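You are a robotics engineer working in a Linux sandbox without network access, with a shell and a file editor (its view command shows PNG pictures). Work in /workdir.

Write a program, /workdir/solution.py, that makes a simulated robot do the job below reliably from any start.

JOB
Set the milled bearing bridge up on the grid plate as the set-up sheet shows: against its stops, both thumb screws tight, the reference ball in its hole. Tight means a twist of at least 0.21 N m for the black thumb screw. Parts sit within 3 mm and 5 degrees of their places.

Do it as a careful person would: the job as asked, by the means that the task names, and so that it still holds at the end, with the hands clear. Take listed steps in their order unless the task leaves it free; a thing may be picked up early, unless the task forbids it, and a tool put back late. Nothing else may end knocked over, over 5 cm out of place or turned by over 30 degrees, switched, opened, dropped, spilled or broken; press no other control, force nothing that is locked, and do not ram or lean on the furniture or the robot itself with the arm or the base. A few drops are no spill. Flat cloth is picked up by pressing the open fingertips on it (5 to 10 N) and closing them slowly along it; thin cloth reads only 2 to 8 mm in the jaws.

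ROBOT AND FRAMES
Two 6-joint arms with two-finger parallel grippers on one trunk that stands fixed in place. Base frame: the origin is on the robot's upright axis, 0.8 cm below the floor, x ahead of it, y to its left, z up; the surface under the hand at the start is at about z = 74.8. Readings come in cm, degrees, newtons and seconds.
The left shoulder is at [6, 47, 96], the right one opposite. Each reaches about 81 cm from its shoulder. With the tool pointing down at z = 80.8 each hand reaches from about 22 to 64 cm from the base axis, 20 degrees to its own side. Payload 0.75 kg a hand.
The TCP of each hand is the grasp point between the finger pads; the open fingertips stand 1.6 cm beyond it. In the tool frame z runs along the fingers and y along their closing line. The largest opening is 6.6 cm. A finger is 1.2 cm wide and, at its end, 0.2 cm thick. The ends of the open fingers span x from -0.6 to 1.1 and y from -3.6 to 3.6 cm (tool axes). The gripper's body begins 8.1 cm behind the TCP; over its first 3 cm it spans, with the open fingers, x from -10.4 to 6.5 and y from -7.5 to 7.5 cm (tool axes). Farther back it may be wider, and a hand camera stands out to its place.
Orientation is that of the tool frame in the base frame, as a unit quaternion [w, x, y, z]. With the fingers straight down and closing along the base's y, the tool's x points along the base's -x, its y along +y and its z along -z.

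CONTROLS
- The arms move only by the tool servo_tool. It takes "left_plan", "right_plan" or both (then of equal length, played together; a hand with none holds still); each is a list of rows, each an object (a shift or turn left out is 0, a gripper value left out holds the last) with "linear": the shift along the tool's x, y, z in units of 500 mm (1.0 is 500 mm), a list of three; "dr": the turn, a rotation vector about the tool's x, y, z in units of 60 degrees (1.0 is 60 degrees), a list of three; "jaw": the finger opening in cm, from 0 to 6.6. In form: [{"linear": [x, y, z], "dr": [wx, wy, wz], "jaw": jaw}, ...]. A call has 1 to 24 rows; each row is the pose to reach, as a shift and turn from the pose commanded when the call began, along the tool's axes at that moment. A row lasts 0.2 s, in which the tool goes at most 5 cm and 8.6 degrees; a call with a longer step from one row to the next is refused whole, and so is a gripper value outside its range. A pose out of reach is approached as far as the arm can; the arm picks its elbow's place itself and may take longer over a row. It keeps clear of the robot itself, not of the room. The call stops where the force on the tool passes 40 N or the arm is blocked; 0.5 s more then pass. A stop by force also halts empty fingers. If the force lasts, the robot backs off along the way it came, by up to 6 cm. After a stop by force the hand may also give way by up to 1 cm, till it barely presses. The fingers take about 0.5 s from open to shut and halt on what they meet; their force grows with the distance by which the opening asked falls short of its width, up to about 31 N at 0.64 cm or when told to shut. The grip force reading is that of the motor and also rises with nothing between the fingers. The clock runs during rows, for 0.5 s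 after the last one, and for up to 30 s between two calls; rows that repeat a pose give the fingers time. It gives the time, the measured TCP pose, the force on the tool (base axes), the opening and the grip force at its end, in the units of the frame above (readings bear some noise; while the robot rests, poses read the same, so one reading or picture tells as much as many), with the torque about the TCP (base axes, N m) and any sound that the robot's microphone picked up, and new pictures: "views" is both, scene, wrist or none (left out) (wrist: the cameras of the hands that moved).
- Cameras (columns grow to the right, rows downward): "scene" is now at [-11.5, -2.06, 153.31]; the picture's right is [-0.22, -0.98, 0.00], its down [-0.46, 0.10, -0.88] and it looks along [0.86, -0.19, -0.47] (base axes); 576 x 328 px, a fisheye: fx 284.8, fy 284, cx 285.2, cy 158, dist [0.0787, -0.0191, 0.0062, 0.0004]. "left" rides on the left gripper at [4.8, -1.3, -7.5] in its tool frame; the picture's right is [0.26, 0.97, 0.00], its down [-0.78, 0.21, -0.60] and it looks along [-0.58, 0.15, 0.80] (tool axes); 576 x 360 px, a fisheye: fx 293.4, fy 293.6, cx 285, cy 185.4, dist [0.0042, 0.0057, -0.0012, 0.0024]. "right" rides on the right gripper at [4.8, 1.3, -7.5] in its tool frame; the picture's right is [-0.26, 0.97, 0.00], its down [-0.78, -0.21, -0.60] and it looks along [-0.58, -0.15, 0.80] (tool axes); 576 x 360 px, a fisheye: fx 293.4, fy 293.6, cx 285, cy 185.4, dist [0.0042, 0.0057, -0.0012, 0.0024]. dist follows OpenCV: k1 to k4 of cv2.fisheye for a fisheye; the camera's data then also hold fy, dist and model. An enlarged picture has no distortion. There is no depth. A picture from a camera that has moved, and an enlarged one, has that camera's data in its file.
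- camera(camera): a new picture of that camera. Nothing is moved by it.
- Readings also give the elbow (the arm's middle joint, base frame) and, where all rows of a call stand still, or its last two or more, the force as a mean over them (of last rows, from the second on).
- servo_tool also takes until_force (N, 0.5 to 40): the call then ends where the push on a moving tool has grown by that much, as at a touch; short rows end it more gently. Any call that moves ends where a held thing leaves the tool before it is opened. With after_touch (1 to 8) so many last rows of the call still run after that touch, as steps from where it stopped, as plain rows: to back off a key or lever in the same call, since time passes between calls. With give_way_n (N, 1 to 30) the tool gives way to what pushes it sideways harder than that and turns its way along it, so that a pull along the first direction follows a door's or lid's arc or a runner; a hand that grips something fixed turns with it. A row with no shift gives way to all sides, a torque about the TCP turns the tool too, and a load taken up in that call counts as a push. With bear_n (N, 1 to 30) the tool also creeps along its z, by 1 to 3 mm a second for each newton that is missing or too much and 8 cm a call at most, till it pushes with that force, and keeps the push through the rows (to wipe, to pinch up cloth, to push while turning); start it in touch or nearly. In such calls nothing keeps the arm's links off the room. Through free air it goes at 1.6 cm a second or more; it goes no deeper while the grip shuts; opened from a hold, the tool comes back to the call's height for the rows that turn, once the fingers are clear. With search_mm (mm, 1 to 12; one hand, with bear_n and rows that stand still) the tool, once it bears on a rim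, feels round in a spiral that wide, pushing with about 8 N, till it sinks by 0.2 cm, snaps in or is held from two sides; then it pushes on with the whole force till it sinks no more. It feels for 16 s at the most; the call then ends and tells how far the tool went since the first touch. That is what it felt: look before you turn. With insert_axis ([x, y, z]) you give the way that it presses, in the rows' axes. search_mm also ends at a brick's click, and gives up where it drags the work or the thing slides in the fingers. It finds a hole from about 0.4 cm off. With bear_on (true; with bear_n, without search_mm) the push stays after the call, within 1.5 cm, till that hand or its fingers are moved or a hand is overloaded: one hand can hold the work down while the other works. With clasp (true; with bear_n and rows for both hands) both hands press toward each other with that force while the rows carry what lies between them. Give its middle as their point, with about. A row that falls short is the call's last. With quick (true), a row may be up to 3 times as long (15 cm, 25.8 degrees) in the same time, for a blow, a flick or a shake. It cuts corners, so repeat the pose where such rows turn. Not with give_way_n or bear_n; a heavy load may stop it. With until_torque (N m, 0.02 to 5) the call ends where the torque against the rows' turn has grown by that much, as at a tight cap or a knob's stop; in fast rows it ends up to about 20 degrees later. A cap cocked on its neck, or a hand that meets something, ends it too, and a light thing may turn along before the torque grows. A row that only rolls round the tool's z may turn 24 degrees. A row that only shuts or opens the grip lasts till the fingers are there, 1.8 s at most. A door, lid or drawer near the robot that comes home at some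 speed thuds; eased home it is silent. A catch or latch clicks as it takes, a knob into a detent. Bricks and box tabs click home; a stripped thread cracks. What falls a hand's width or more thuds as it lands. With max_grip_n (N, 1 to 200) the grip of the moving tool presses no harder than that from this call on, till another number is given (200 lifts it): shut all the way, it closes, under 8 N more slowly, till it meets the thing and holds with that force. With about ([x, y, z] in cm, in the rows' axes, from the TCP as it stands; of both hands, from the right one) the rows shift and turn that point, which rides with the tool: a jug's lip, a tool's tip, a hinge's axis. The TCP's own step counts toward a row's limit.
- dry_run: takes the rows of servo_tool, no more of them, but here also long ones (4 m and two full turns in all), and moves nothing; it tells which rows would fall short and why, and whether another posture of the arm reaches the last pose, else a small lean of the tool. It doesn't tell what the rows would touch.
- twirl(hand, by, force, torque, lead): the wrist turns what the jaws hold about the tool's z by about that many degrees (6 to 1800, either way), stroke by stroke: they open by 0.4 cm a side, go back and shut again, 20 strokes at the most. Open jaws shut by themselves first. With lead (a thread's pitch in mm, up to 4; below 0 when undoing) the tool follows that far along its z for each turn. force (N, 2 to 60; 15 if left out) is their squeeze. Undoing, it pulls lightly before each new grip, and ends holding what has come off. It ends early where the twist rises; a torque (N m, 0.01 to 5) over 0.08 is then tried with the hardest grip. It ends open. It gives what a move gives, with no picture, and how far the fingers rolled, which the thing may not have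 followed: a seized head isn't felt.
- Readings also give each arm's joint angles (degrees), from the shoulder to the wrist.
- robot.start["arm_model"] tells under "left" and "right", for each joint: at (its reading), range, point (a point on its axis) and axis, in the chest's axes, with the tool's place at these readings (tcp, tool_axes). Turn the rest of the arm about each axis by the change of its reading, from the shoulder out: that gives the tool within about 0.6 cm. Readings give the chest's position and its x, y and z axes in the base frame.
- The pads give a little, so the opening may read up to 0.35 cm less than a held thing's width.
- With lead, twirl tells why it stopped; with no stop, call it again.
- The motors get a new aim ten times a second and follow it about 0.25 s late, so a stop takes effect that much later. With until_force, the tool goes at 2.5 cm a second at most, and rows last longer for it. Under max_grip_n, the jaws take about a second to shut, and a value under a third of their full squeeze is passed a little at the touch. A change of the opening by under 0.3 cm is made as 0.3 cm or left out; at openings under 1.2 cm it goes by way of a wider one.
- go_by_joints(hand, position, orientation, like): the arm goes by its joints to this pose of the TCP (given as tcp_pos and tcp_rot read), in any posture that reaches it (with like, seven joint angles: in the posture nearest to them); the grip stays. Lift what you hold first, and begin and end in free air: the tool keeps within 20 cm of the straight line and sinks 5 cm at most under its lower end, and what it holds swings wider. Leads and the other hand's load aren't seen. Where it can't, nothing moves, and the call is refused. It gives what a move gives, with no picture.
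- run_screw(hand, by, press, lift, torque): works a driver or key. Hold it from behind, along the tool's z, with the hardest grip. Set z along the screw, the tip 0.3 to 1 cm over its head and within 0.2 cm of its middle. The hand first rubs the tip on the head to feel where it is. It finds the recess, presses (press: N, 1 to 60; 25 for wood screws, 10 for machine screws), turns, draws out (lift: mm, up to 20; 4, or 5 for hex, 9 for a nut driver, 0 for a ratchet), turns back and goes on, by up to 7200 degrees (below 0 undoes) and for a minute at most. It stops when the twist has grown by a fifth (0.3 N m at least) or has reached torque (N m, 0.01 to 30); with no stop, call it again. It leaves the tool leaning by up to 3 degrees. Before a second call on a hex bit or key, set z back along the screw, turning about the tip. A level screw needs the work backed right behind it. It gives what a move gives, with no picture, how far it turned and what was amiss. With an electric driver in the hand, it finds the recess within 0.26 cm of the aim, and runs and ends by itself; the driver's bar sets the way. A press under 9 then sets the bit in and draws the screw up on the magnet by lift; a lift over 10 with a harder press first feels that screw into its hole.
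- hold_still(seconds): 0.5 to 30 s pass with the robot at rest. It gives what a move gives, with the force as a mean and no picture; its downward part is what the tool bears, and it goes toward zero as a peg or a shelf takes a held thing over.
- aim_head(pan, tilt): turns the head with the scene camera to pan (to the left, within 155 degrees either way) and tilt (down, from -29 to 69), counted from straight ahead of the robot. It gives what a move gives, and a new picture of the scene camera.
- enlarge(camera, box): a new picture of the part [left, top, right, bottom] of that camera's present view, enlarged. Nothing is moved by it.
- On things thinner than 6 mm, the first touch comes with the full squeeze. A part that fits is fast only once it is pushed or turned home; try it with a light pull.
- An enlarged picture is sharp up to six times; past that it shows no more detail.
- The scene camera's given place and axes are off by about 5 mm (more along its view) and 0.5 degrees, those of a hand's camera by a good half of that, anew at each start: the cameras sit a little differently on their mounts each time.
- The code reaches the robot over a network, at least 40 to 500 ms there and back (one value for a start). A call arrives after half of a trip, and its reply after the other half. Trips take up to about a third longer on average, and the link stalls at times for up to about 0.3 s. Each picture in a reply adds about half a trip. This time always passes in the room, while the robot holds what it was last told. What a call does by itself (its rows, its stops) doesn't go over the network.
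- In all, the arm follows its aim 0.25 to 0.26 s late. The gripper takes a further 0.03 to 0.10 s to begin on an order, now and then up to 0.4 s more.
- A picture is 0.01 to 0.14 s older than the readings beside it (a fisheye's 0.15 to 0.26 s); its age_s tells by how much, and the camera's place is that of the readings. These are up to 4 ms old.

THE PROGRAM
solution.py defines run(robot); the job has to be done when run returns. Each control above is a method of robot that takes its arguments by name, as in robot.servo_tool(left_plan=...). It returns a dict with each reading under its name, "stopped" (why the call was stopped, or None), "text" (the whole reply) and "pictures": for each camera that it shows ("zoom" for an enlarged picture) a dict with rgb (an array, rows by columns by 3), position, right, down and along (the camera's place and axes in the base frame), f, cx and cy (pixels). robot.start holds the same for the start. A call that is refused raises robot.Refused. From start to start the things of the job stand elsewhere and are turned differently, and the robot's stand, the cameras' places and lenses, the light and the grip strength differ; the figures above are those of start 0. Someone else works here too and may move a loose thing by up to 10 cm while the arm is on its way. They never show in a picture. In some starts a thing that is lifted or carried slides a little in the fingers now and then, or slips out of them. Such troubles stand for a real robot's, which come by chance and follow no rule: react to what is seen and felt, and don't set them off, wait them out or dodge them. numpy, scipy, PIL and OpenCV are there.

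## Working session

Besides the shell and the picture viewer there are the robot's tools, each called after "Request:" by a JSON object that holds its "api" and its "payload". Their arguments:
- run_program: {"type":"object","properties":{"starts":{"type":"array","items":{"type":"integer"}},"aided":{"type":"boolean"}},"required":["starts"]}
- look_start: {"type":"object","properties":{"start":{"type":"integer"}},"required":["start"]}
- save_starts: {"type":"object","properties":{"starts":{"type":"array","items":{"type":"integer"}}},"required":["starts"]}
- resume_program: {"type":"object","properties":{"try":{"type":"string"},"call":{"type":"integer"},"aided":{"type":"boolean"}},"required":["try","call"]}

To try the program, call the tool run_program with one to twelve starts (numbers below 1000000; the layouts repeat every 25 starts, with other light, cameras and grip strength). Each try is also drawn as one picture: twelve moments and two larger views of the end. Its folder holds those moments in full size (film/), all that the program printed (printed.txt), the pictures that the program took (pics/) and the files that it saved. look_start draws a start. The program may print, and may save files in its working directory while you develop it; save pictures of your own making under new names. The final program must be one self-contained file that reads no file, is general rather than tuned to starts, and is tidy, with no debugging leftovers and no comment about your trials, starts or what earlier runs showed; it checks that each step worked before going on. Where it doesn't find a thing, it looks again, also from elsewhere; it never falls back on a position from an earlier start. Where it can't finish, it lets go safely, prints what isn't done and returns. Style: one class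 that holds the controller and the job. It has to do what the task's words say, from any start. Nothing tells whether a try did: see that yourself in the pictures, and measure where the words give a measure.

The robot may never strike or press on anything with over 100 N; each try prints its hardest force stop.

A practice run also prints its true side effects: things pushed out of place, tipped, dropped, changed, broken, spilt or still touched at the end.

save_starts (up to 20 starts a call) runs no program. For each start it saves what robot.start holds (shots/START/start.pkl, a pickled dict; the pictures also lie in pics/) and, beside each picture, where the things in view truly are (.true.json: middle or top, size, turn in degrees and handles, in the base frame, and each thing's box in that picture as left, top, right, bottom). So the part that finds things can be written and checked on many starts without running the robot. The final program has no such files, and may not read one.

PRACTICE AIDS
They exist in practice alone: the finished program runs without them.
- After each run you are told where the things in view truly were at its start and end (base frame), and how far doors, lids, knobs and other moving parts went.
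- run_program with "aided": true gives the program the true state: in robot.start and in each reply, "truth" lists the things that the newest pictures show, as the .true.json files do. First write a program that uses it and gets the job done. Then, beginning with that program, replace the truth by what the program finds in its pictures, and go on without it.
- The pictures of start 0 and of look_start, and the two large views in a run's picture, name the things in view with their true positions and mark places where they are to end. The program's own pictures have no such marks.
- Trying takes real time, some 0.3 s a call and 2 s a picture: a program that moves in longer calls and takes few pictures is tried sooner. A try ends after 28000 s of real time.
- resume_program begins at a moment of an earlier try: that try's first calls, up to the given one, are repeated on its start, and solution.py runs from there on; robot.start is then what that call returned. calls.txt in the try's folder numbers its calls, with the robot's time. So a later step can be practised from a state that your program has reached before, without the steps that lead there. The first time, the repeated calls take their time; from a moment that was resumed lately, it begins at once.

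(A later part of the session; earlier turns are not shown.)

```bash
cd /workdir && cp dev/final_031.py solution.py && ls dev dev/src && wc -l dev/src/*.py && cat dev/build.sh && cat dev/ed.py
```

```text
dev:
an1.py
an10.py
an11.py
an12.py
an13.py
an14.py
an2.py
an3.py
an4.py
an5.py
an6.py
an7.py
an8.py
an9.py
brm.py
build.sh
core.py
deck.py
dip.py
dr.py
e1.py
e10.py
e11.py
e12.py
e13.py
e14.py
e15.py
e16.py
e17.py
e2.py
e3.py
e4.py
e5.py
e6.py
e7.py
e8.py
e9.py
ed.py
elib.py
ent.py
fin.py
final_031.py
geo0.py
harness.py
held.py
lay.py
lib0.py
mont.py
pg.py
pk.py
plan.py
sg.py
show.py
sol.py
src
src_old
src_v1
src_v2
src_v3
src_v4
src_v5
src_v6
st.py
tow.py
tr.py
tw.py
und.py
viz.py

dev/src:
00_head.py
10_geom.py
20_shapes.py
30_vision.py
40_fit.py
45_grips.py
50_control.py
60_see.py
70_job.py
   14 dev/src/00_head.py
  170 dev/src/10_geom.py
  143 dev/src/20_shapes.py
  140 dev/src/30_vision.py
  178 dev/src/40_fit.py
   96 dev/src/45_grips.py
  177 dev/src/50_control.py
  264 dev/src/60_see.py
  467 dev/src/70_job.py
 1649 total
#!/bin/bash
# usage: build.sh [experiment file]
cd /workdir
cat dev/src/*.py > dev/sol.py
cp dev/sol.py solution.py
if [ -n "$1" ]; then cat dev/harness.py "$1" >> solution.py; fi
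python3 -m py_compile solution.py
def sub(f,a,b,n=1):
    p='/workdir/dev/src/'+f+'.py' if '/' not in f else '/workdir/'+f; s=open(p).read(); assert s.count(a)==n,(f,s.count(a),a[:70]); open(p,'w').write(s.replace(a,b))
def cut(f,a,z,b):
    "replace from a up to (not including) z"
    p='/workdir/dev/src/'+f+'.py' if '/' not in f else '/workdir/'+f; s=open(p).read(); assert s.count(a)==1,(f,s.count(a),a[:70]); i=s.index(a); j=len(s) if z is None else s.index(z,i+1); open(p,'w').write(s[:i]+b+s[j:])
```

```bash
cd /workdir && cat dev/src/00_head.py dev/src/10_geom.py dev/src/20_shapes.py
```

```text
"""Sets the bearing bridge up on the grid plate, as the set-up sheet shows.

Lengths are in cm and angles in degrees. Poses are 4 x 4 matrices in the plate's frame: origin in the
middle of the hole grid on the plate's top, x from column A to H, y from row 1 to 5, z up.
"""
from itertools import product
from types import SimpleNamespace as Record

import cv2
import numpy as np
from scipy.optimize import least_squares
from scipy.spatial import ConvexHull
from scipy.spatial.transform import Rotation


# ---------------------------------------------------------------- poses

def rot(axis, angle):
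    """Rotation matrix about x, y or z; an array of angles gives an array of matrices."""
    angle = np.radians(angle)
    k = "xyz".index(axis)
    i, j = (k + 1) % 3, (k + 2) % 3
    R = np.zeros(np.shape(angle) + (3, 3))
    R[..., k, k] = 1
    R[..., i, i] = R[..., j, j] = np.cos(angle)
    R[..., j, i] = np.sin(angle)
    R[..., i, j] = -R[..., j, i]
    return R


def frame(place=(0, 0, 0), R=np.eye(3)):
    T = np.zeros(np.broadcast_shapes(np.shape(place)[:-1], R.shape[:-2]) + (4, 4))
    T[..., :3, :3], T[..., :3, 3], T[..., 3, 3] = R, place, 1
    return T


def inverse(T):
    return np.linalg.inv(T)


def at(T, points):
    """Where points, given in the frame T, lie; with an array of frames, for each of them."""
    shift = T[:3, 3] if T.ndim == 2 else T[..., None, :3, 3]
    return np.asarray(points, float) @ np.swapaxes(T[..., :3, :3], -1, -2) + shift


def turn_vector(R):
    return Rotation.from_matrix(R).as_rotvec(degrees=True)


def nudge(numbers):
    """The pose that shifts by the first three numbers and turns by the last three; six() undoes it."""
    return frame(numbers[:3], Rotation.from_rotvec(np.array(numbers[3:], float), degrees=True).as_matrix())


def six(T):
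    return np.concatenate([T[..., :3, 3], turn_vector(T[..., :3, :3])], -1)


def length(v):
    return np.linalg.norm(v, axis=-1)


def unit(v):
    return v / (length(v)[..., None] + 1e-12)


def wrap(angle):
    return (angle + 180) % 360 - 180


def bearing(v):
    return np.degrees(np.arctan2(v[..., 1], v[..., 0]))


def lean(T):
    return np.degrees(np.arccos(np.clip(T[2, 2], -1, 1)))


def raised(T, height):
    return frame([0, 0, height]) @ T


def pointing(heading, tilt):
    """Tool orientation: fingers tilted from straight down toward the heading, closing line level."""
    return rot("z", heading) @ rot("y", -np.asarray(tilt)) @ np.diag([-1.0, 1, -1])


def eased(count):
    """A column of fractions up to 1 that sets off and arrives gently."""
    return (1 - np.cos(np.linspace(0, np.pi, count + 1)[1:, None])) / 2


def between(A, B, step, turn):
    """Poses on the straight way from A (left out) to B."""
    shift, swing = B[:3, 3] - A[:3, 3], turn_vector(B[:3, :3] @ A[:3, :3].T)
    part = eased(int(max(length(shift) / step, length(swing) / turn)) + 2)
    return frame(A[:3, 3] + part * shift, Rotation.from_rotvec(part * swing, degrees=True).as_matrix() @ A[:3, :3])


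# ---------------------------------------------------------------- the arms

UPPER_ARM = np.array([5.955, 0, 30.0])
FOREARM, HAND = 30.0, 19.974
FLANGE = np.array([[0, 0, 1.0], [0, 1, 0], [-1, 0, 0]])
LOWEST_AIM = np.array([-173, -100, 17, -173, -103, -173])
HIGHEST_AIM = np.array([173, 69.3, 176, 173, 124, 173])
FOLDED, SWUNG_BACK = np.array([[60.0, -30, 118, 0, 90, 0], [125, 35, 55, 0, 80, 0]])
STRAIN = -2.7                       # the least comfort that is put up with where there is no other way
OPEN = 6.6
SHOULDER = np.array([0, 1.0, 0, 0, 0, 0])
UP = np.array([0, 0, 1.0])
GIVE = np.array([0.6, 0.3, 0.3, 2.0, 1.0, 2.0])          # degrees that a joint yields per N m


def forward(q):
    """Tool pose, counted from the shoulder, at the joint angles q."""
    R = rot("z", q[..., 0]) @ rot("y", q[..., 1])
    place = R @ UPPER_ARM
    R = R @ rot("y", q[..., 2] - 90)
    place = place + R[..., 0] * FOREARM
    R = R @ rot("x", q[..., 3]) @ rot("y", q[..., 4]) @ rot("x", q[..., 5])
    return frame(place + R[..., 0] * HAND, R @ FLANGE)


def backward(T):
    """Joint angles (elbow up, wrist bent down) for a tool pose, or for as far toward it as the arm reaches."""
    wrist = T[..., :3, 3] - T[..., :3, 2] * HAND
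    upper, span = length(UPPER_ARM), np.clip(length(wrist), 10, 60.47)
    crank = np.degrees(np.arctan2(UPPER_ARM[0], UPPER_ARM[2]))
    rise = np.arcsin(unit(wrist)[..., 2]) + np.arccos((upper**2 + span**2 - FOREARM**2) / (2 * upper * span))
    bend = np.arccos((upper**2 + FOREARM**2 - span**2) / (2 * upper * FOREARM))
    waist, shoulder, elbow = bearing(wrist), 90 - crank - np.degrees(rise), 180 + crank - np.degrees(bend)
    M = rot("y", 90 - shoulder - elbow) @ rot("z", -waist) @ T[..., :3, :3] @ FLANGE.T
    wrist = [np.arctan2(M[..., 1, 0], -M[..., 2, 0]), np.arccos(np.clip(M[..., 0, 0], -1, 1)),
             np.arctan2(M[..., 0, 1], M[..., 0, 2])]
    return np.stack([waist, shoulder, elbow, *np.degrees(wrist)], -1)


def weight_torques(q):
    """Torque (N m) with which the arm's own weight turns each joint."""
    upper, slope = rot("y", q[..., 1]), rot("y", q[..., 1] + q[..., 2] - 90)
    roll = slope @ rot("x", q[..., 3])
    hand = np.cross(roll @ rot("y", q[..., 4]) @ rot("x", q[..., 5]) @ [10.4, 0, 1.7], [0, 0, -0.0944])
    elbow = 4.19 * slope[..., 0, 0] + hand[..., 1]
    shoulder = (upper @ [1.153, 0, 6.752])[..., 0] + elbow
    none = np.zeros_like(elbow)
    return np.stack([none, shoulder, elbow, (hand * roll[..., 0]).sum(-1), (hand * roll[..., 1]).sum(-1), none], -1)


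def trailing(torques, way):
    """How far each joint comes to rest from its aim, under these torques, after moving that way."""
    sag = np.array([0, 0.135, 0.11, 0.7, 0.25, 0]) * torques
    friction = np.array([0.12, 0.2, 0.17, 0.13, 0.18, 0.12]) + 0.075 * np.abs(torques)
    return sag - way * friction


def aims_along(start, path):
    """Aims that lead the joints along the path, each ahead of its joint by the sag and the friction."""
    path = np.vstack([start, path])
    steps = np.diff(path, axis=0)
    ways = np.clip(steps / (0.08 * np.abs(steps).max(1, keepdims=True) + 1e-6), -1, 1)
    return path - trailing(weight_torques(path), np.vstack([ways[0], ways]))


def yielding(q, force):
    """How far past the angles q to aim so that the tool pushes with this force (N, along the base's axes)."""
    moves = forward(q[..., None, :] + 0.01 * np.eye(6))[..., :3, 3] - forward(q)[..., None, :3, 3]
    return GIVE * np.degrees(moves @ force)


def comfort(q):
    """Degrees left to the nearest joint limit, the stretched elbow or the straight wrist; below 0 if there are none."""
    return np.minimum(q - [-150, -60, 24, -140, 16, -160], [150, 66, 150, 140, 115, 160] - q).min(-1)


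def sweep(start, end):
    """Joint angles that lead evenly from start (left out) to end."""
    poses = forward(np.linspace(start, end, 11))
    steps = inverse(poses[:-1]) @ poses[1:]
    count = max(length(steps[:, :3, 3]).sum() / 2.2, length(turn_vector(steps[:, :3, :3])).sum() / 4.5,
                np.abs(end - start).max() / 8)
    return start + (end - start) * eased(int(count) + 3)


# ---------------------------------------------------------------- shapes

COLOURS = [None, "blue", "red", "yellow", "black"]


def solid(points, colour=None):
    """Convex solid: its planes, and its edges with the normals of the two faces that meet there."""
    points = np.asarray(points, float)
    hull = ConvexHull(points)
    ends, faces = [], []
    for face, neighbours in enumerate(hull.neighbors):
        for k, other in enumerate(neighbours):
            normals = hull.equations[[face, other], :3]
            if face < other and normals[0] @ normals[1] < 0.9999:
                ends.append(points[np.delete(hull.simplices[face], k)])
                faces.append(normals)
    middle = (points.min(0) + points.max(0)) / 2
    return Record(planes=np.unique(hull.equations.round(5), axis=0), ends=np.array(ends), faces=np.array(faces),
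                  corners=points[hull.vertices], middle=middle, radius=length(points - middle).max(),
                  colour=COLOURS.index(colour))


def box(xs, ys, zs, colour=None, bevel=0.0):
    corners = np.array(list(product(xs, ys, zs)), float)
    inward = np.sign(corners.mean(0) - corners) * bevel
    return solid(np.concatenate([corners + inward * way for way in 1 - np.eye(3)]), colour)


def circle(radius, x, y, z, count=32):
    return rot("z", np.arange(count) * 360 / count) @ [radius * 1.002, 0, 0] + [x, y, z]


def turned(profile, colour=None, x=0, y=0):
    """Solid of revolution about an upright axis, from pairs of radius and height."""
    return solid(np.concatenate([circle(radius, x, y, z) for radius, z in profile]), colour)


def shape(*solids, rings=()):
    """A thing's solids, and the rims (radius, x, y, z) of the holes in its top."""
    corners = np.concatenate([piece.corners for piece in solids])
    skin = np.concatenate([np.linspace(*piece.ends.swapaxes(0, 1), 12).reshape(-1, 3) for piece in solids])
    return Record(solids=solids, rings=rings, corners=corners, middle=(corners.min(0) + corners.max(0)) / 2,
                  skin=skin[np.unique(skin.round(), axis=0, return_index=True)[1]])


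def finger(side, gap):
    outline = [(-0.22, 1.6, 0, 0.15), (0.78, 1.6, 0, 0.15), (-2.3, -3.6, 0.52, 2.5), (1.75, -3.6, 0.52, 2.5),
               (-2.95, -5.2, 0.68, 2.75), (2.04, -5.2, 0.68, 2.75)]
    blade = [(x, side * (gap / 2 + y), z) for x, z, *faces in outline for y in faces]
    root = box((-2.95, 2.75), (side * (gap / 2 + 0.6), side * (gap / 2 + 2.8)), (-7.0, -4.0))
    return solid(blade), root


SPIGOT = turned([(0.26, -1.1), (0.39, -0.95), (0.39, 0)])
SHAPES = {
    "support": shape(turned([(0.75, 0), (0.8, 0.05), (0.8, 1.85), (0.72, 2.0)], "blue"), SPIGOT),
    "pin": shape(turned([(0.55, 0), (0.6, 0.05), (0.6, 3.75), (0.45, 4.0)], "red"), SPIGOT),
    "ball": shape(turned([(1.25 * np.sin(a), 4.7 - 1.25 * np.cos(a)) for a in np.linspace(0.1, 3.04, 16)]),
                  turned([(0.81, 0), (0.81, 1.71)]), turned([(0.81, 1.71), (0.35, 2.62)]),
                  turned([(0.35, 2.3), (0.35, 3.6)]), SPIGOT),
    "clamp": shape(box((-0.9, 5.4), (-1, 1), (3.2, 4.2), "yellow", 0.1),
                   box((-0.9, 0.9), (-1, 1), (0, 3.25), "yellow", 0.05),
                   SPIGOT, rings=[(0.45, 3, 0, 4.08), (0.58, 3, 0, 4.2)]),
    "screw": shape(turned([(1.39, 0.83), (1.39, 2.15)], "black"), turned([(0.78, 0), (0.78, 0.9)], "black"),
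                   turned([(0.3, -4.7), (0.39, -4.58), (0.39, 0.1)])),
    "bridge": shape(box((-6.83, 6.83), (-2.87, 2.87), (0, 1.2)), turned([(2.15, 1.2), (2.15, 3.15), (2.07, 3.23)], x=2.07),
                    box((-1.83, 0.3), (-0.37, 0.37), (1.2, 2.22)),
                    rings=[(1.31, 2.07, 0, 3.23), (0.49, -3.02, 1.31, 1.2), (0.49, -3.02, -1.31, 1.2)]),
}
ROUND = ("support", "pin", "ball", "screw")
PLATE = shape(box((-13.3, 13.3), (-8.8, 8.3), (-3, 0)))
SLAB = shape(SHAPES["bridge"].solids[0])
DECK = shape(box((-40, 17.9), (-60.6, 60.6), (76.9, 83)))       # the robot's, in its base frame, as the arms keep off it
BENCH = -2.05
GROUND = shape(box((-150, 150), (-100, 100), (-20, 0)))
HOLES = {f"{letter}{row + 1}": np.array([3 * (column - 3.5), 3 * (row - 2), 0])
         for column, letter in enumerate("ABCDEFGH") for row in range(5)}
GRID = np.array(list(HOLES.values()))
BORE, CHAMFER = 0.41, 0.1


def body(form, pose=np.eye(4)):
    return Record(shape=form, pose=pose)


def fingers(gap, pose):
    return body(shape(*finger(1, gap), *finger(-1, gap)), pose)


def distance_to(bodies, points, far=3.8):
    """Distance of each point from the nearest body (below 0 inside), cut off at far."""
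    flat = points.reshape(-1, 3)
    nearest = np.full(len(flat), far)
    for thing in bodies:
        local = at(inverse(thing.pose), flat)
        for piece in thing.shape.solids:
            near = np.flatnonzero(length(local - piece.middle) < piece.radius + far)
            outside = (local[near] @ piece.planes[:, :3].T + piece.planes[:, 3]).max(1)
            nearest[near] = np.minimum(nearest[near], outside)
    return nearest.reshape(points.shape[:-1])


def hidden_by(bodies, eye, points, margin):
    """Which points the bodies, grown by the margin, hide from the eye."""
    hidden = np.zeros(len(points), bool)
    for thing in bodies:
        back = inverse(thing.pose)
        start, ends = at(back, eye), at(back, points)
        for piece in thing.shape.solids:
            offset = piece.middle - start
            if (unit(ends - start) @ offset).max() ** 2 < offset @ offset - (piece.radius + 0.2) ** 2:
                continue
            height = piece.planes[:, :3] @ start + piece.planes[:, 3] - margin
            slope = (ends - start) @ piece.planes[:, :3].T
            cut = -height / np.where(np.abs(slope) < 1e-9, 1e-9, slope)
            enter, leave = np.where(slope < 0, cut, 0).max(1), np.where(slope >= 0, cut, 1).min(1)
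            hidden |= enter < np.minimum(leave, 1 - 3 * max(margin, 0) / length(ends - start))
    return hidden


def outline(thing, eye, count):
    """Points on the thing's edges that face the eye, in its own frame.

    With each come the edge's direction, the way out of the silhouette (zero on inner edges) and its colour.
    """
    eye = at(inverse(thing.pose), eye)
    edges = []
    for piece in thing.shape.solids:
        facing = np.einsum("efk,ek->ef", piece.faces, eye - piece.ends[:, 0]) > 0
        rim = facing[:, 0] != facing[:, 1]
        keep = rim | facing.all(1) & ((piece.faces[:, 0] * piece.faces[:, 1]).sum(1) < 0.85)
        edges.append((piece.ends[keep], (piece.faces.sum(1) * rim[:, None])[keep], np.full(keep.sum(), piece.colour)))
    for radius, x, y, z in thing.shape.rings:
        if eye[2] > z + 1:
            ring = circle(radius, x, y, z)
            edges.append((np.stack([ring, np.roll(ring, 1, 0)], 1), np.zeros_like(ring), np.zeros(len(ring), int)))
    ends, out, colours = (np.concatenate(part) for part in zip(*edges))
    spans = ends[:, 1] - ends[:, 0]
    total = np.cumsum(length(spans))
    marks = (np.arange(count) + 0.5) * total[-1] / count
    k = np.searchsorted(total, marks)
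    return ends[k, 1] - unit(spans[k]) * (total[k] - marks)[:, None], unit(spans[k]), out[k], colours[k]
```

```bash
cd /workdir && cat dev/src/30_vision.py
```

```text
# ---------------------------------------------------------------- pictures

def picture(data):
    """A picture with its lens; `given` is the camera's pose in the base frame as the robot tells it."""
    U, _, V = np.linalg.svd(np.array([data["right"], data["down"], data["along"]]).T)
    return Record(rgb=np.asarray(data["rgb"], np.float32), given=frame(data["position"], U @ V), pose=None,
                  focal=np.array([data["f"], data.get("fy", data["f"])]),
                  centre=np.array([data["cx"], data["cy"]]),
                  fisheye=np.array(data["dist"]) if data.get("model") == "fisheye" else None, screens=[])


def swell(shot, angle):
    return 1 + sum(k * angle ** (2 * n + 2) for n, k in enumerate(shot.fisheye))


def pixels(shot, points, pose=None):
    P = at(inverse(shot.pose if pose is None else pose), points)
    if shot.fisheye is None:
        return shot.centre + shot.focal * P[..., :2] / np.maximum(P[..., 2:], 1e-3)
    angle = np.arctan2(length(P[..., :2]), P[..., 2])
    return shot.centre + shot.focal * unit(P[..., :2]) * (angle * swell(shot, angle))[..., None]


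def rays(shot, spots):
    flat = (np.asarray(spots, float) - shot.centre) / shot.focal
    if shot.fisheye is None:
        angle = np.arctan(length(flat))
    else:
        angle = length(flat)
        for _ in range(8):
            angle = length(flat) / swell(shot, angle)
    return np.concatenate([unit(flat) * np.sin(angle)[..., None], np.cos(angle)[..., None]], -1) @ shot.pose[:3, :3].T


def on_level(shot, spots, height):
    """Where the rays through these pixels meet the level plane at that height."""
    way, eye = rays(shot, spots), shot.pose[:3, 3]
    return eye + way * (height - eye[2]) / way[..., 2:]


def inside(shot, spots, border=0):
    return ((spots >= border) & (spots <= np.array(shot.rgb.shape[1::-1]) - 1 - border)).all(-1)


def sample(image, spots):
    spots = spots.astype(np.float32)
    return cv2.remap(image, spots[..., 0], spots[..., 1], cv2.INTER_LINEAR, borderMode=cv2.BORDER_REPLICATE)


def plate_guesses(shot, height):
    """Poses, in the frame of the picture's pose, of dark patches of the plate's size, the likeliest first."""
    grey = np.log(shot.rgb.mean(2) + 10)
    steps = np.arange(-110.0, 111)
    level = np.stack(np.meshgrid(steps, steps, [height]), -1)[:, :, 0]
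    found = []
    for yaw in range(0, 180, 5):
        points = level @ rot("z", yaw).T
        spots = pixels(shot, points)
        top = sample(grey, spots)
        within, ends, flanks = (cv2.blur(top, size) for size in ((23, 15), (2, 15), (23, 2)))
        around = np.min([np.roll(ends, 16, 1), np.roll(ends, -16, 1), np.roll(flanks, 11, 0), np.roll(flanks, -11, 0)], 0)
        contrast = around - within - np.sqrt(np.abs(cv2.blur(top * top, (23, 15)) - within**2))
        peaks = (contrast == cv2.dilate(contrast, np.ones((21, 21)))) & (contrast > 0)
        peaks &= inside(shot, spots, 15) & (length(points[..., :2]) < 95)
        found += [(merit, place, yaw) for merit, place in zip(contrast[peaks], points[peaks])]
    guesses = []
    for _, place, yaw in sorted(found, key=lambda entry: -entry[0]):
        if all(length(place - other[:3, 3]) > 10 for other in guesses):
            guesses.append(frame(place, rot("z", yaw if rot("z", yaw)[:, 1] @ place > 0 else yaw + 180)))
    return guesses


def dark_spots(shot):
    """Middles and areas of the small patches that are much darker than all round them."""
    grey = cv2.GaussianBlur(shot.rgb.mean(2), (0, 0), 0.7)
    ground = cv2.morphologyEx(cv2.morphologyEx(grey, cv2.MORPH_OPEN, np.ones((7, 7))), cv2.MORPH_CLOSE, np.ones((45, 45)))
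    depth = np.clip((0.62 - grey / (ground + 1)) / 0.3, 0, 1)
    count, labels, stats, _ = cv2.connectedComponentsWithStats((depth > 0).astype(np.uint8))
    rows, columns = np.indices(grey.shape)
    area, across, down = (np.bincount(labels.ravel(), (depth * w).ravel(), count) for w in (1, columns, rows))
    whole = inside(shot, stats[:, :2], 1) & inside(shot, stats[:, :2] + stats[:, 2:4] - 1, 1)
    keep = whole & (area > 4) & (area < 3000)
    return np.c_[across, down][keep] / area[keep, None], area[keep]


def grid_view(shot, pose):
    """For a camera at this pose: the point that each hole's dark part centres on, and its area in pixels."""
    away = GRID - pose[:3, 3]
    steep = np.maximum(-away[:, 2], 1e-3) / length(away[:, :2])
    level = unit(away * [1, 1, 0])
    near, far = np.minimum(CHAMFER / steep, CHAMFER), CHAMFER / steep
    points = GRID - level * ((near + far) / 2)[:, None]
    spots = pixels(shot, points, pose)
    a = pixels(shot, points + level * np.maximum(BORE + (near - far) / 2, 0)[:, None], pose) - spots
    b = pixels(shot, points + np.cross(level, [0, 0, BORE]), pose) - spots
    area = np.pi * np.abs(a[:, 0] * b[:, 1] - a[:, 1] * b[:, 0])
    return points, spots, np.where((steep > 0.27) & inside(shot, spots, 3), area, 0)


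def match_grid(shot, spots, areas, pose, tolerances):
    """Refines a camera pose on the plate's holes. Gives the pose, how sure it is, and the holes matched."""
    if len(spots) < 4:
        return None
    for tolerance in tolerances:
        points, expected, area = grid_view(shot, pose)
        apart = length(expected[:, None] - spots)
        misfit = np.abs(np.sqrt(areas) - np.sqrt(area)[:, None]) > 1.2 + (0.08 + 0.02 * tolerance) * np.sqrt(areas)
        apart[misfit | (area[:, None] < 8)] = np.inf
        partner = apart.argmin(1)
        used = (apart.min(1) < tolerance) & (apart.argmin(0)[partner] == np.arange(len(GRID)))
        if used.sum() < 4:
            return None
        fit = least_squares(lambda x: np.r_[(pixels(shot, points[used], pose @ nudge(x)) - spots[partner[used]]).ravel(),
                                            0.2 * x], np.zeros(6), loss="soft_l1", f_scale=0.4)
        pose = pose @ nudge(fit.x)
    error = np.sqrt(np.mean(fit.fun[:-6] ** 2))
    return Record(pose=pose, used=used, error=error, spread=inverse(fit.jac.T @ fit.jac) * max(error, 0.25) ** 2)


def search_grid(shot, pivot, shift, swing):
    """Matches the grid from many guesses round the picture's rough pose and gives the best match.

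    Most of the grid also fits one hole farther each way; the holes that should then show plainly tell which is right.
    """
    def merit(match):
        hidden = hidden_by(shot.screens, shot.pose[:3, 3], at(shot.pose @ inverse(match.pose), GRID), 0.1)
        missing = (grid_view(shot, match.pose)[2] > 25) & ~hidden & ~match.used
        return match.used.sum() - 0.5 * missing.sum() - 4 * match.error

    spots, areas = dark_spots(shot)
    errors = np.random.default_rng(0).normal(size=(60, 6)) * np.r_[shift, swing]
    guesses = [frame(pivot) @ nudge(error * min(k / 8, 1)) @ frame(-pivot) @ shot.pose for k, error in enumerate(errors)]
    best, record = None, 0
    while guesses and record < 36:
        match = match_grid(shot, spots, areas, guesses.pop(0), (16, 9, 5, 2))
        if match and merit(match) > record + 0.5:
            best, record = match, merit(match)
            guesses[:0] = [frame(step) @ best.pose for step in product((0, 3, -3), (0, 3, -3), (0,))]
    return best
```

```bash
cd /workdir && cat dev/src/40_fit.py dev/src/45_grips.py
```

```text
# ---------------------------------------------------------------- fitting shapes to pictures

def colours_of(rgb):
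    """Masks of the pixels that have no particular colour, or one of COLOURS."""
    some = rgb[::8, ::8].reshape(-1, 3) + 1
    cast = some[some.min(1) > 0.65 * some.max(1)].sum(0) + 1000
    even = cv2.GaussianBlur(rgb, (0, 0), 1.0) * (cast.mean() / cast / 255)
    hue, richness, light = cv2.split(cv2.cvtColor(even, cv2.COLOR_RGB2HSV))
    return np.array([np.zeros(hue.shape, bool),
                     (np.abs(wrap(hue - 212)) < 30) & (richness > 0.3) & (light > 0.13),
                     (np.abs(wrap(hue - 358)) < 28) & (richness > 0.36) & (light > 0.1),
                     (np.abs(wrap(hue - 45)) < 18) & (richness > 0.45) & (light > 0.12),
                     light < 0.33])


def edge_map(shot):
    """For eight directions, each pixel's distance from the nearest edge that runs that way; and the colour masks."""
    if not hasattr(shot, "cache"):
        smooth = cv2.GaussianBlur(np.sqrt(shot.rgb + 12), (0, 0), 1.1) * 40
        gx, gy = cv2.Sobel(smooth, cv2.CV_32F, 1, 0), cv2.Sobel(smooth, cv2.CV_32F, 0, 1)
        noise = max(np.median(np.hypot(gx, gy)), 7)
        edges = cv2.Canny(gx.astype(np.int16), gy.astype(np.int16), 2.5 * noise, 4.2 * noise, L2gradient=True) > 0
        twice = np.degrees(np.arctan2(2 * (gx * gy).sum(2), (gx * gx - gy * gy).sum(2)))
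        apart = [cv2.distanceTransform((~(edges & (np.abs(wrap(twice - 45 * k)) < 42))).astype(np.uint8), cv2.DIST_L2, 3)
                 for k in range(8)]
        shot.cache = np.array(apart), colours_of(shot.rgb)
    return shot.cache


def trace(thing, shot, screens, count=260, border=4):
    """The part of a thing's outline that the picture should show."""
    eye = shot.pose[:3, 3]
    points, along, out, colours = outline(thing, eye, count)
    R = thing.pose[:3, :3]
    points, along, out = at(thing.pose, points), along @ R.T, out @ R.T
    spots = pixels(shot, points)
    run = pixels(shot, points + 0.01 * along) - spots
    normals = unit(run)[:, ::-1] * [1, -1]
    outward = np.sign(((pixels(shot, points + 0.01 * out) - spots) * normals).sum(1))
    scale = shot.focal[0] / length(points - eye)
    keep = (inside(shot, spots, border) & (length(run) > 0.003 * scale) & ~hidden_by([thing], eye, points, -0.012)
            & ~hidden_by([*screens, *shot.screens], eye, points, 0.06))
    return Record(shot=shot, points=points[keep], spots=spots[keep], normals=normals[keep], scale=scale[keep],
                  outward=outward[keep], colours=(colours * (outward != 0))[keep], shown=keep.mean(),
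                  bins=np.round(bearing(normals[keep]) / 22.5).astype(int) % 8)


def lookup(stack, layer, spots):
    column, row = np.moveaxis(np.clip(spots + 0.5, 0, np.array(stack.shape[:0:-1]) - 1).astype(int), -1, 0)
    return stack[layer, row, column]


def closeness(line, spots, slack):
    """How well each point of an outline, moved to these pixels, lies on an edge of the picture (0 to 1)."""
    return np.exp(-0.5 * (lookup(edge_map(line.shot)[0], line.bins, spots) / slack) ** 2)


def agreement(line, spots, slack):
    """How well an outline, moved to these pixels, lies on the picture's edges and round its colour (0 to 1)."""
    edges, tinted = closeness(line, spots, slack).mean(-1), line.colours > 0
    if tinted.sum() < 5:
        return edges
    within = (spots - line.normals * (0.2 * line.scale * line.outward)[:, None])[..., tinted, :]
    return edges * np.clip(0.15 + 1.3 * lookup(edge_map(line.shot)[1], line.colours[tinted], within).mean(-1), 0, 1)


def sightings(form, stances, shot, wanted):
    """The likeliest poses of a thing in the picture. Each of the stances may be shifted sideways to wanted places."""
    colour = form.solids[0].colour
    apart, masks = edge_map(shot)
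    telling = cv2.erode(masks[colour].astype(np.uint8), np.ones((3, 3))) if colour else (apart.min(0) < 1).astype(np.uint8)
    tile = int(min(0.22 * shot.focal[0], 192))
    spots = np.argwhere(cv2.dilate(telling, np.ones((41, 41)))[::4, ::4])[:, ::-1] * 4
    tiles = spots // tile @ [1, 100]
    found = []
    for stance, ground in stances:
        middle = at(stance, form.middle)
        places = on_level(shot, spots, middle[2])
        fitting = wanted(places, ground) & (rays(shot, spots)[:, 2] < -0.3)
        for number in np.unique(tiles[fitting]):
            members = np.flatnonzero(fitting & (tiles == number))
            centre = places[members].mean(0)
            line = trace(body(form, frame(centre - middle) @ stance), shot, [body(GROUND, frame([0, 0, ground]))], 90, -999)
            if len(line.spots) >= 30:
                moved = line.spots + (spots[members] - pixels(shot, centre))[:, None]
                merit = agreement(line, moved, 2 + 0.015 * np.ptp(line.spots, axis=0).max())
                for _ in range(3):
                    place = places[members[merit.argmax()]]
                    found.append((merit.max(), frame(place - middle) @ stance, ground))
                    merit[length(places[members] - place) < 2] = 0
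    return sorted(found, key=lambda entry: -entry[0])


def peeping(shot, edge, obstacles):
    """The pose of the bridge's slab if the picture shows both sides of a corner of it, or else None.

    The corner is looked for in front of the edge, a frame whose x leads out from under what hides the rest.
    """
    shifts = np.arange(-3, 3, 0.15)[:, None] * edge[:3, 1]
    best, record = None, 3
    for R, out, along in product(rot("z", np.arange(0, 180, 4)), np.arange(0, 8, 0.2), (-6, 0, 6)):
        corner = R @ SLAB.corners[np.argmax(SLAB.corners @ R[0])]
        pose = edge @ frame([out - corner[0], along - corner[1], 0], R)
        line = trace(body(SLAB, pose), shot, [], border=-999)
        if len(line.spots) >= 12:
            spots = pixels(shot, line.points + shifts[:, None])
            votes = closeness(line, spots, 0.1 * line.scale) * inside(shot, spots) - 0.45
            end = np.abs(at(inverse(pose), line.points)[:, 0]) > SLAB.corners[:, 0].max() - 0.01
            merit = np.sqrt((votes @ end).clip(0) * (votes @ ~end).clip(0))
            pose = frame(shifts[merit.argmax()]) @ pose
            if merit.max() > record and distance_to(obstacles, at(pose, SLAB.skin)).min() > 0:
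                best, record = pose, merit.max()
    return best


def edge_offsets(line, reach):
    """How far across the outline the picture's edge lies at each point, in pixels, and whether there is one."""
    steps = np.arange(-reach - 1.5, reach + 1.6, 0.5)
    across = line.spots[:, None] + steps[:, None] * line.normals[:, None]
    along = line.normals[:, None, ::-1] * [1, -1]
    profile = np.mean([sample(line.shot.rgb, across + k * along) for k in (-2, -1, 0, 1, 2)], 0)
    slope = length(profile[:, 4:] + profile[:, 3:-1] - profile[:, 1:-3] - profile[:, :-4])
    before, here, after, steps = slope[:, :-2], slope[:, 1:-1], slope[:, 2:], steps[3:-3]
    merit = np.sqrt(here) * (here >= before) * (here > after) * (here > 12) * np.exp(-(steps / reach) ** 2)
    best = np.arange(len(merit)), merit.argmax(1)
    bend = np.minimum(before[best] - 2 * here[best] + after[best], -1e-6)
    return steps[best[1]] + np.clip(0.25 * (before[best] - after[best]) / bend, -0.5, 0.5), merit[best] > 0


def fit_body(thing, shots, doubt, screens=(), pivot=None):
    """Fits a thing's outline to the pictures.

    doubt is how far it may be off: along and about the axes of pivot, a frame fixed to the thing.
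    Gives the pose, how well the pictures confirm it and how much of the outline shows (both 0 to 1).
    """
    doubt = np.array(doubt, float)
    pivot = np.eye(4) if pivot is None else pivot
    random = np.random.default_rng(0)

    def posed(x):
        return thing.pose @ pivot @ nudge(x[:6] * doubt) @ inverse(pivot)

    def traces(x):
        pose = posed(x)
        lines = [trace(body(thing.shape, pose), shot, screens) for shot in shots]
        lines = [line for line in lines if len(line.spots) >= 12]
        for line in lines:
            moved = [at(posed(x + step) @ inverse(pose), line.points) for step in 0.01 * np.eye(7)[:6]]
            line.slopes = (pixels(line.shot, np.array(moved)) - line.spots) / 0.01
        return lines

    x, cloud = np.zeros(7), np.eye(6)
    for stage in range(5):
        lines = traces(x)
        if not lines:
            return Record(pose=thing.pose, merit=0.0, shown=0.0)
        tries = random.multivariate_normal(np.zeros(6), cloud, 2500 if stage == 0 else 800)
        merit = -0.004 * ((x[:6] + tries) ** 2).sum(1)
        for line in lines:
            moves = np.tensordot(tries, line.slopes, 1)
            merit += agreement(line, line.spots + moves, max(0.25 * moves.std(), 1.2)) / len(lines)
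        best = tries[np.argsort(-merit)[:25]]
        x[:6] += best[0]
        cloud = 0.5 * (best - best[0]).T @ (best - best[0]) / len(best)
    for reach in (5, 3, 2, 2):
        lines = traces(x) or lines
        offsets, found = (np.concatenate(part) for part in zip(*(edge_offsets(line, reach) for line in lines)))
        J = np.concatenate([np.c_[(line.slopes * line.normals).sum(2).T, 0.006 * line.scale * line.outward] for line in lines])
        noise = np.concatenate([0.4 + 0.008 * line.scale for line in lines])
        step = np.zeros(7)
        for width in np.linspace(reach, 1.2, 5):
            weight = found / (1 + ((offsets - J @ step) / (width * noise)) ** 2) ** 2 / (2.5 * noise) ** 2
            step = np.linalg.solve(J.T * weight @ J + np.eye(7), J.T * weight @ offsets - x)
        x += step
    lines = traces(x) or lines
    merit = np.mean([agreement(line, line.spots, 1.2 + 0.015 * line.scale) * min(len(line.spots) / 50, 1) for line in lines])
    return Record(pose=posed(x), merit=merit, shown=np.mean([line.shown for line in lines]))


# ---------------------------------------------------------------- the set-up sheet, and ways to hold and rest the parts

SHEET = ([("support", hole, frame(HOLES[hole])) for hole in ("C3", "F3", "D2")]
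         + [("pin", hole, frame(HOLES[hole])) for hole in ("C4", "F4", "B2")]
         + [("bridge", "the stops", frame([-0.05, -0.5, 2]))]
         + [("clamp", hole, frame(HOLES[hole], rot("z", yaw))) for hole, yaw in (("A3", 0), ("H3", 180))]
         + [("screw", hole, frame(HOLES[hole] + [0, 0, 4.2])) for hole in ("B3", "G3")]
         + [("ball", "H5", frame(HOLES["H5"]))])
PITCH, THREAD = 0.125, 0.5          # the thumb screws' pitch, and how far they go in by turning
TWIST = 0.22                        # N m that a tight thumb screw has to withstand
BRIDGE_WEIGHT = 1.6                 # N
RACKED = ("support", "pin", "ball")

# Where a part is held: the point, the hand's heading, how far the fingertips pass the point, and the width there.
HOLDS = {"support": [((0, 0, 1.45), 0, 0.9, 1.6)],
         "pin": [((0, 0, 2.9), 0, 1.3, 1.2)],
         "ball": [((0, 0, 4.7), 0, 1.4, 2.4)],
         "screw": [((0, 0, 1.6), 0, 0.9, 2.8)],
         "bridge": [((2.07, 0, 2.6), heading, 1.0, 4.4) for heading in range(0, 360, 10)],
         "clamp": [((1.2, 0, 3.8), 0, 1.1, 2.0), ((1.2, 0, 3.8), 180, 1.1, 2.0),
                   ((2.25, 0, 4.0), 90, 0.45, 6.3), ((2.25, 0, 4.0), 270, 0.45, 6.3)]}
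# Roll and pitch in which a part lies still on a flat top.
RESTS = {"support": [(0, 90), (0, 180)], "pin": [(0, 90)], "ball": [(0, 84.6)], "screw": [(0, 79.3), (0, 180)],
         "bridge": [(0, 0)], "clamp": [(90, 0), (-90, 0), (0, 39), (0, -90), (0, 180)]}
# Height of a part's origin in its holder, and in a spare hole of the plate.
STORED = {"support": -0.3, "pin": -0.3, "ball": -0.3, "clamp": -0.3, "screw": 3.4, "bridge": BENCH}
PLUGGED = {"support": 0, "pin": 0, "ball": 0, "clamp": 0, "screw": 3.3}
TIPS = np.array([0.28, 0, 1.6])     # between the fingertips, in the tool's frame
HEEL = np.array([-0.22, 0, 1.6])    # the corner of the pads with which shut, tilted fingers touch a top


def hand_balls(gap):
    """Balls (x, y, z and radius, in the tool's frame) that stand for the hand at this opening."""
    blade = [(x, gap / 2 + y, 1.6 - back, 0) for back in (0, 0.7, 1.5, 2.5, 3.7, 5.2, 6.8)
             for x in np.linspace(-0.22 - 0.4 * back, 0.78 + 0.19 * back, 2 if back < 1 else 3)
             for y in (0.1 * back, min(0.15 + 0.45 * back, 2.75))]
    housing = [(-0.2, 1.5, -9, 1.9), (-0.2, 4, -9, 1.9), (-0.2, 6.2, -9, 2.0), (5.3, 1.4, -8.25, 1.7),
               (-9.6, 1, -11.3, 2.4), (0, 1.5, -14, 2.4), (0, 1.5, -19, 2.4)]
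    half = np.array(blade + housing)
    return np.vstack([half, half * [1, -1, 1, 1]])


def clearance(bodies, tools, balls):
    return (distance_to(bodies, at(tools, balls[..., :3])) - balls[..., 3]).min(-1)


def grip_at(pose, width, cost, play=1.4):
    """A grip: the tool's pose in the part's frame, the part's width there, and how awkward it is."""
    opening = min(width + play, OPEN)
    return Record(pose=pose, width=width, opening=opening, balls=hand_balls(opening), cost=cost + (opening == OPEN))


def grips_for(kind):
    grips = []
    for (point, heading, reach, width), tilt, side, shallow in product(
            HOLDS[kind], (5, 18, 30, 38, 45, 52, 58, 90, 110, 128, 140), (1, -1), (False, True)):
        pose = frame(point, pointing(heading, side * tilt)) @ frame([0, 0, 0.25 if shallow else reach] - TIPS)
        if clearance([body(SHAPES[kind])], pose, hand_balls(width + 0.3)) > 0.06:
            grips.append(grip_at(pose, width, min((tilt - 22) ** 2 / 700, 2) + 2 * shallow + (side < 0)))
    return grips


def rests(kind, ground, step):
    """The poses, at all yaws, in which a part may lie at the origin of a top at that height."""
    form = SHAPES[kind]
    turns = [rot("z", yaw) @ rot("y", pitch) @ rot("x", roll)
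             for roll, pitch in RESTS[kind] for yaw in range(0, 1 if pitch == 180 and kind in ROUND else 360, step)]
    return [frame([*-(R @ form.middle)[:2], ground - (form.corners @ R[2]).min()], R) for R in turns]


def holder(kind, poses):
    """The holder of the parts that are stored at these poses."""
    pose = poses[0] if kind == "clamp" else frame(poses[0][:3, 3])
    places = at(inverse(pose), np.array(poses)[:, :3, 3])
    xs, ys, _ = zip(places.min(0) - 2.7, places.max(0) + 2.7)
    if kind == "clamp":
        return body(shape(box((xs[0], 7.2), ys, (-3, 0)), box((4.2, 5.55), (ys[0] + 1, ys[1] - 1), (0, 3.2))), pose)
    return body(shape(box(xs, ys, (-7, 0))), pose)


def alike(kind, pose):
    """The poses of a part that cannot be told from this one."""
    return pose @ frame(R=rot("z", np.arange(0, 360 if kind in ROUND else 1, 10)))


def stop_gaps(goal, pose):
    """How far the bridge at this pose stays off each of the pins that it touches at its goal."""
    points = np.array([[-6.85, -2.5, 0.6], [-4.45, 2.9, 0.6], [4.55, 2.9, 0.6]])
    return ((at(inverse(goal) @ pose, points) - points) * [[1, 0, 0], [0, -1, 0], [0, -1, 0]]).sum(1)


def pivot_of(thing, axes=np.eye(3)):
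    """A frame at the thing's middle with these axes, given in the thing's frame."""
    return frame(thing.shape.middle, thing.pose[:3, :3].T @ axes)
```

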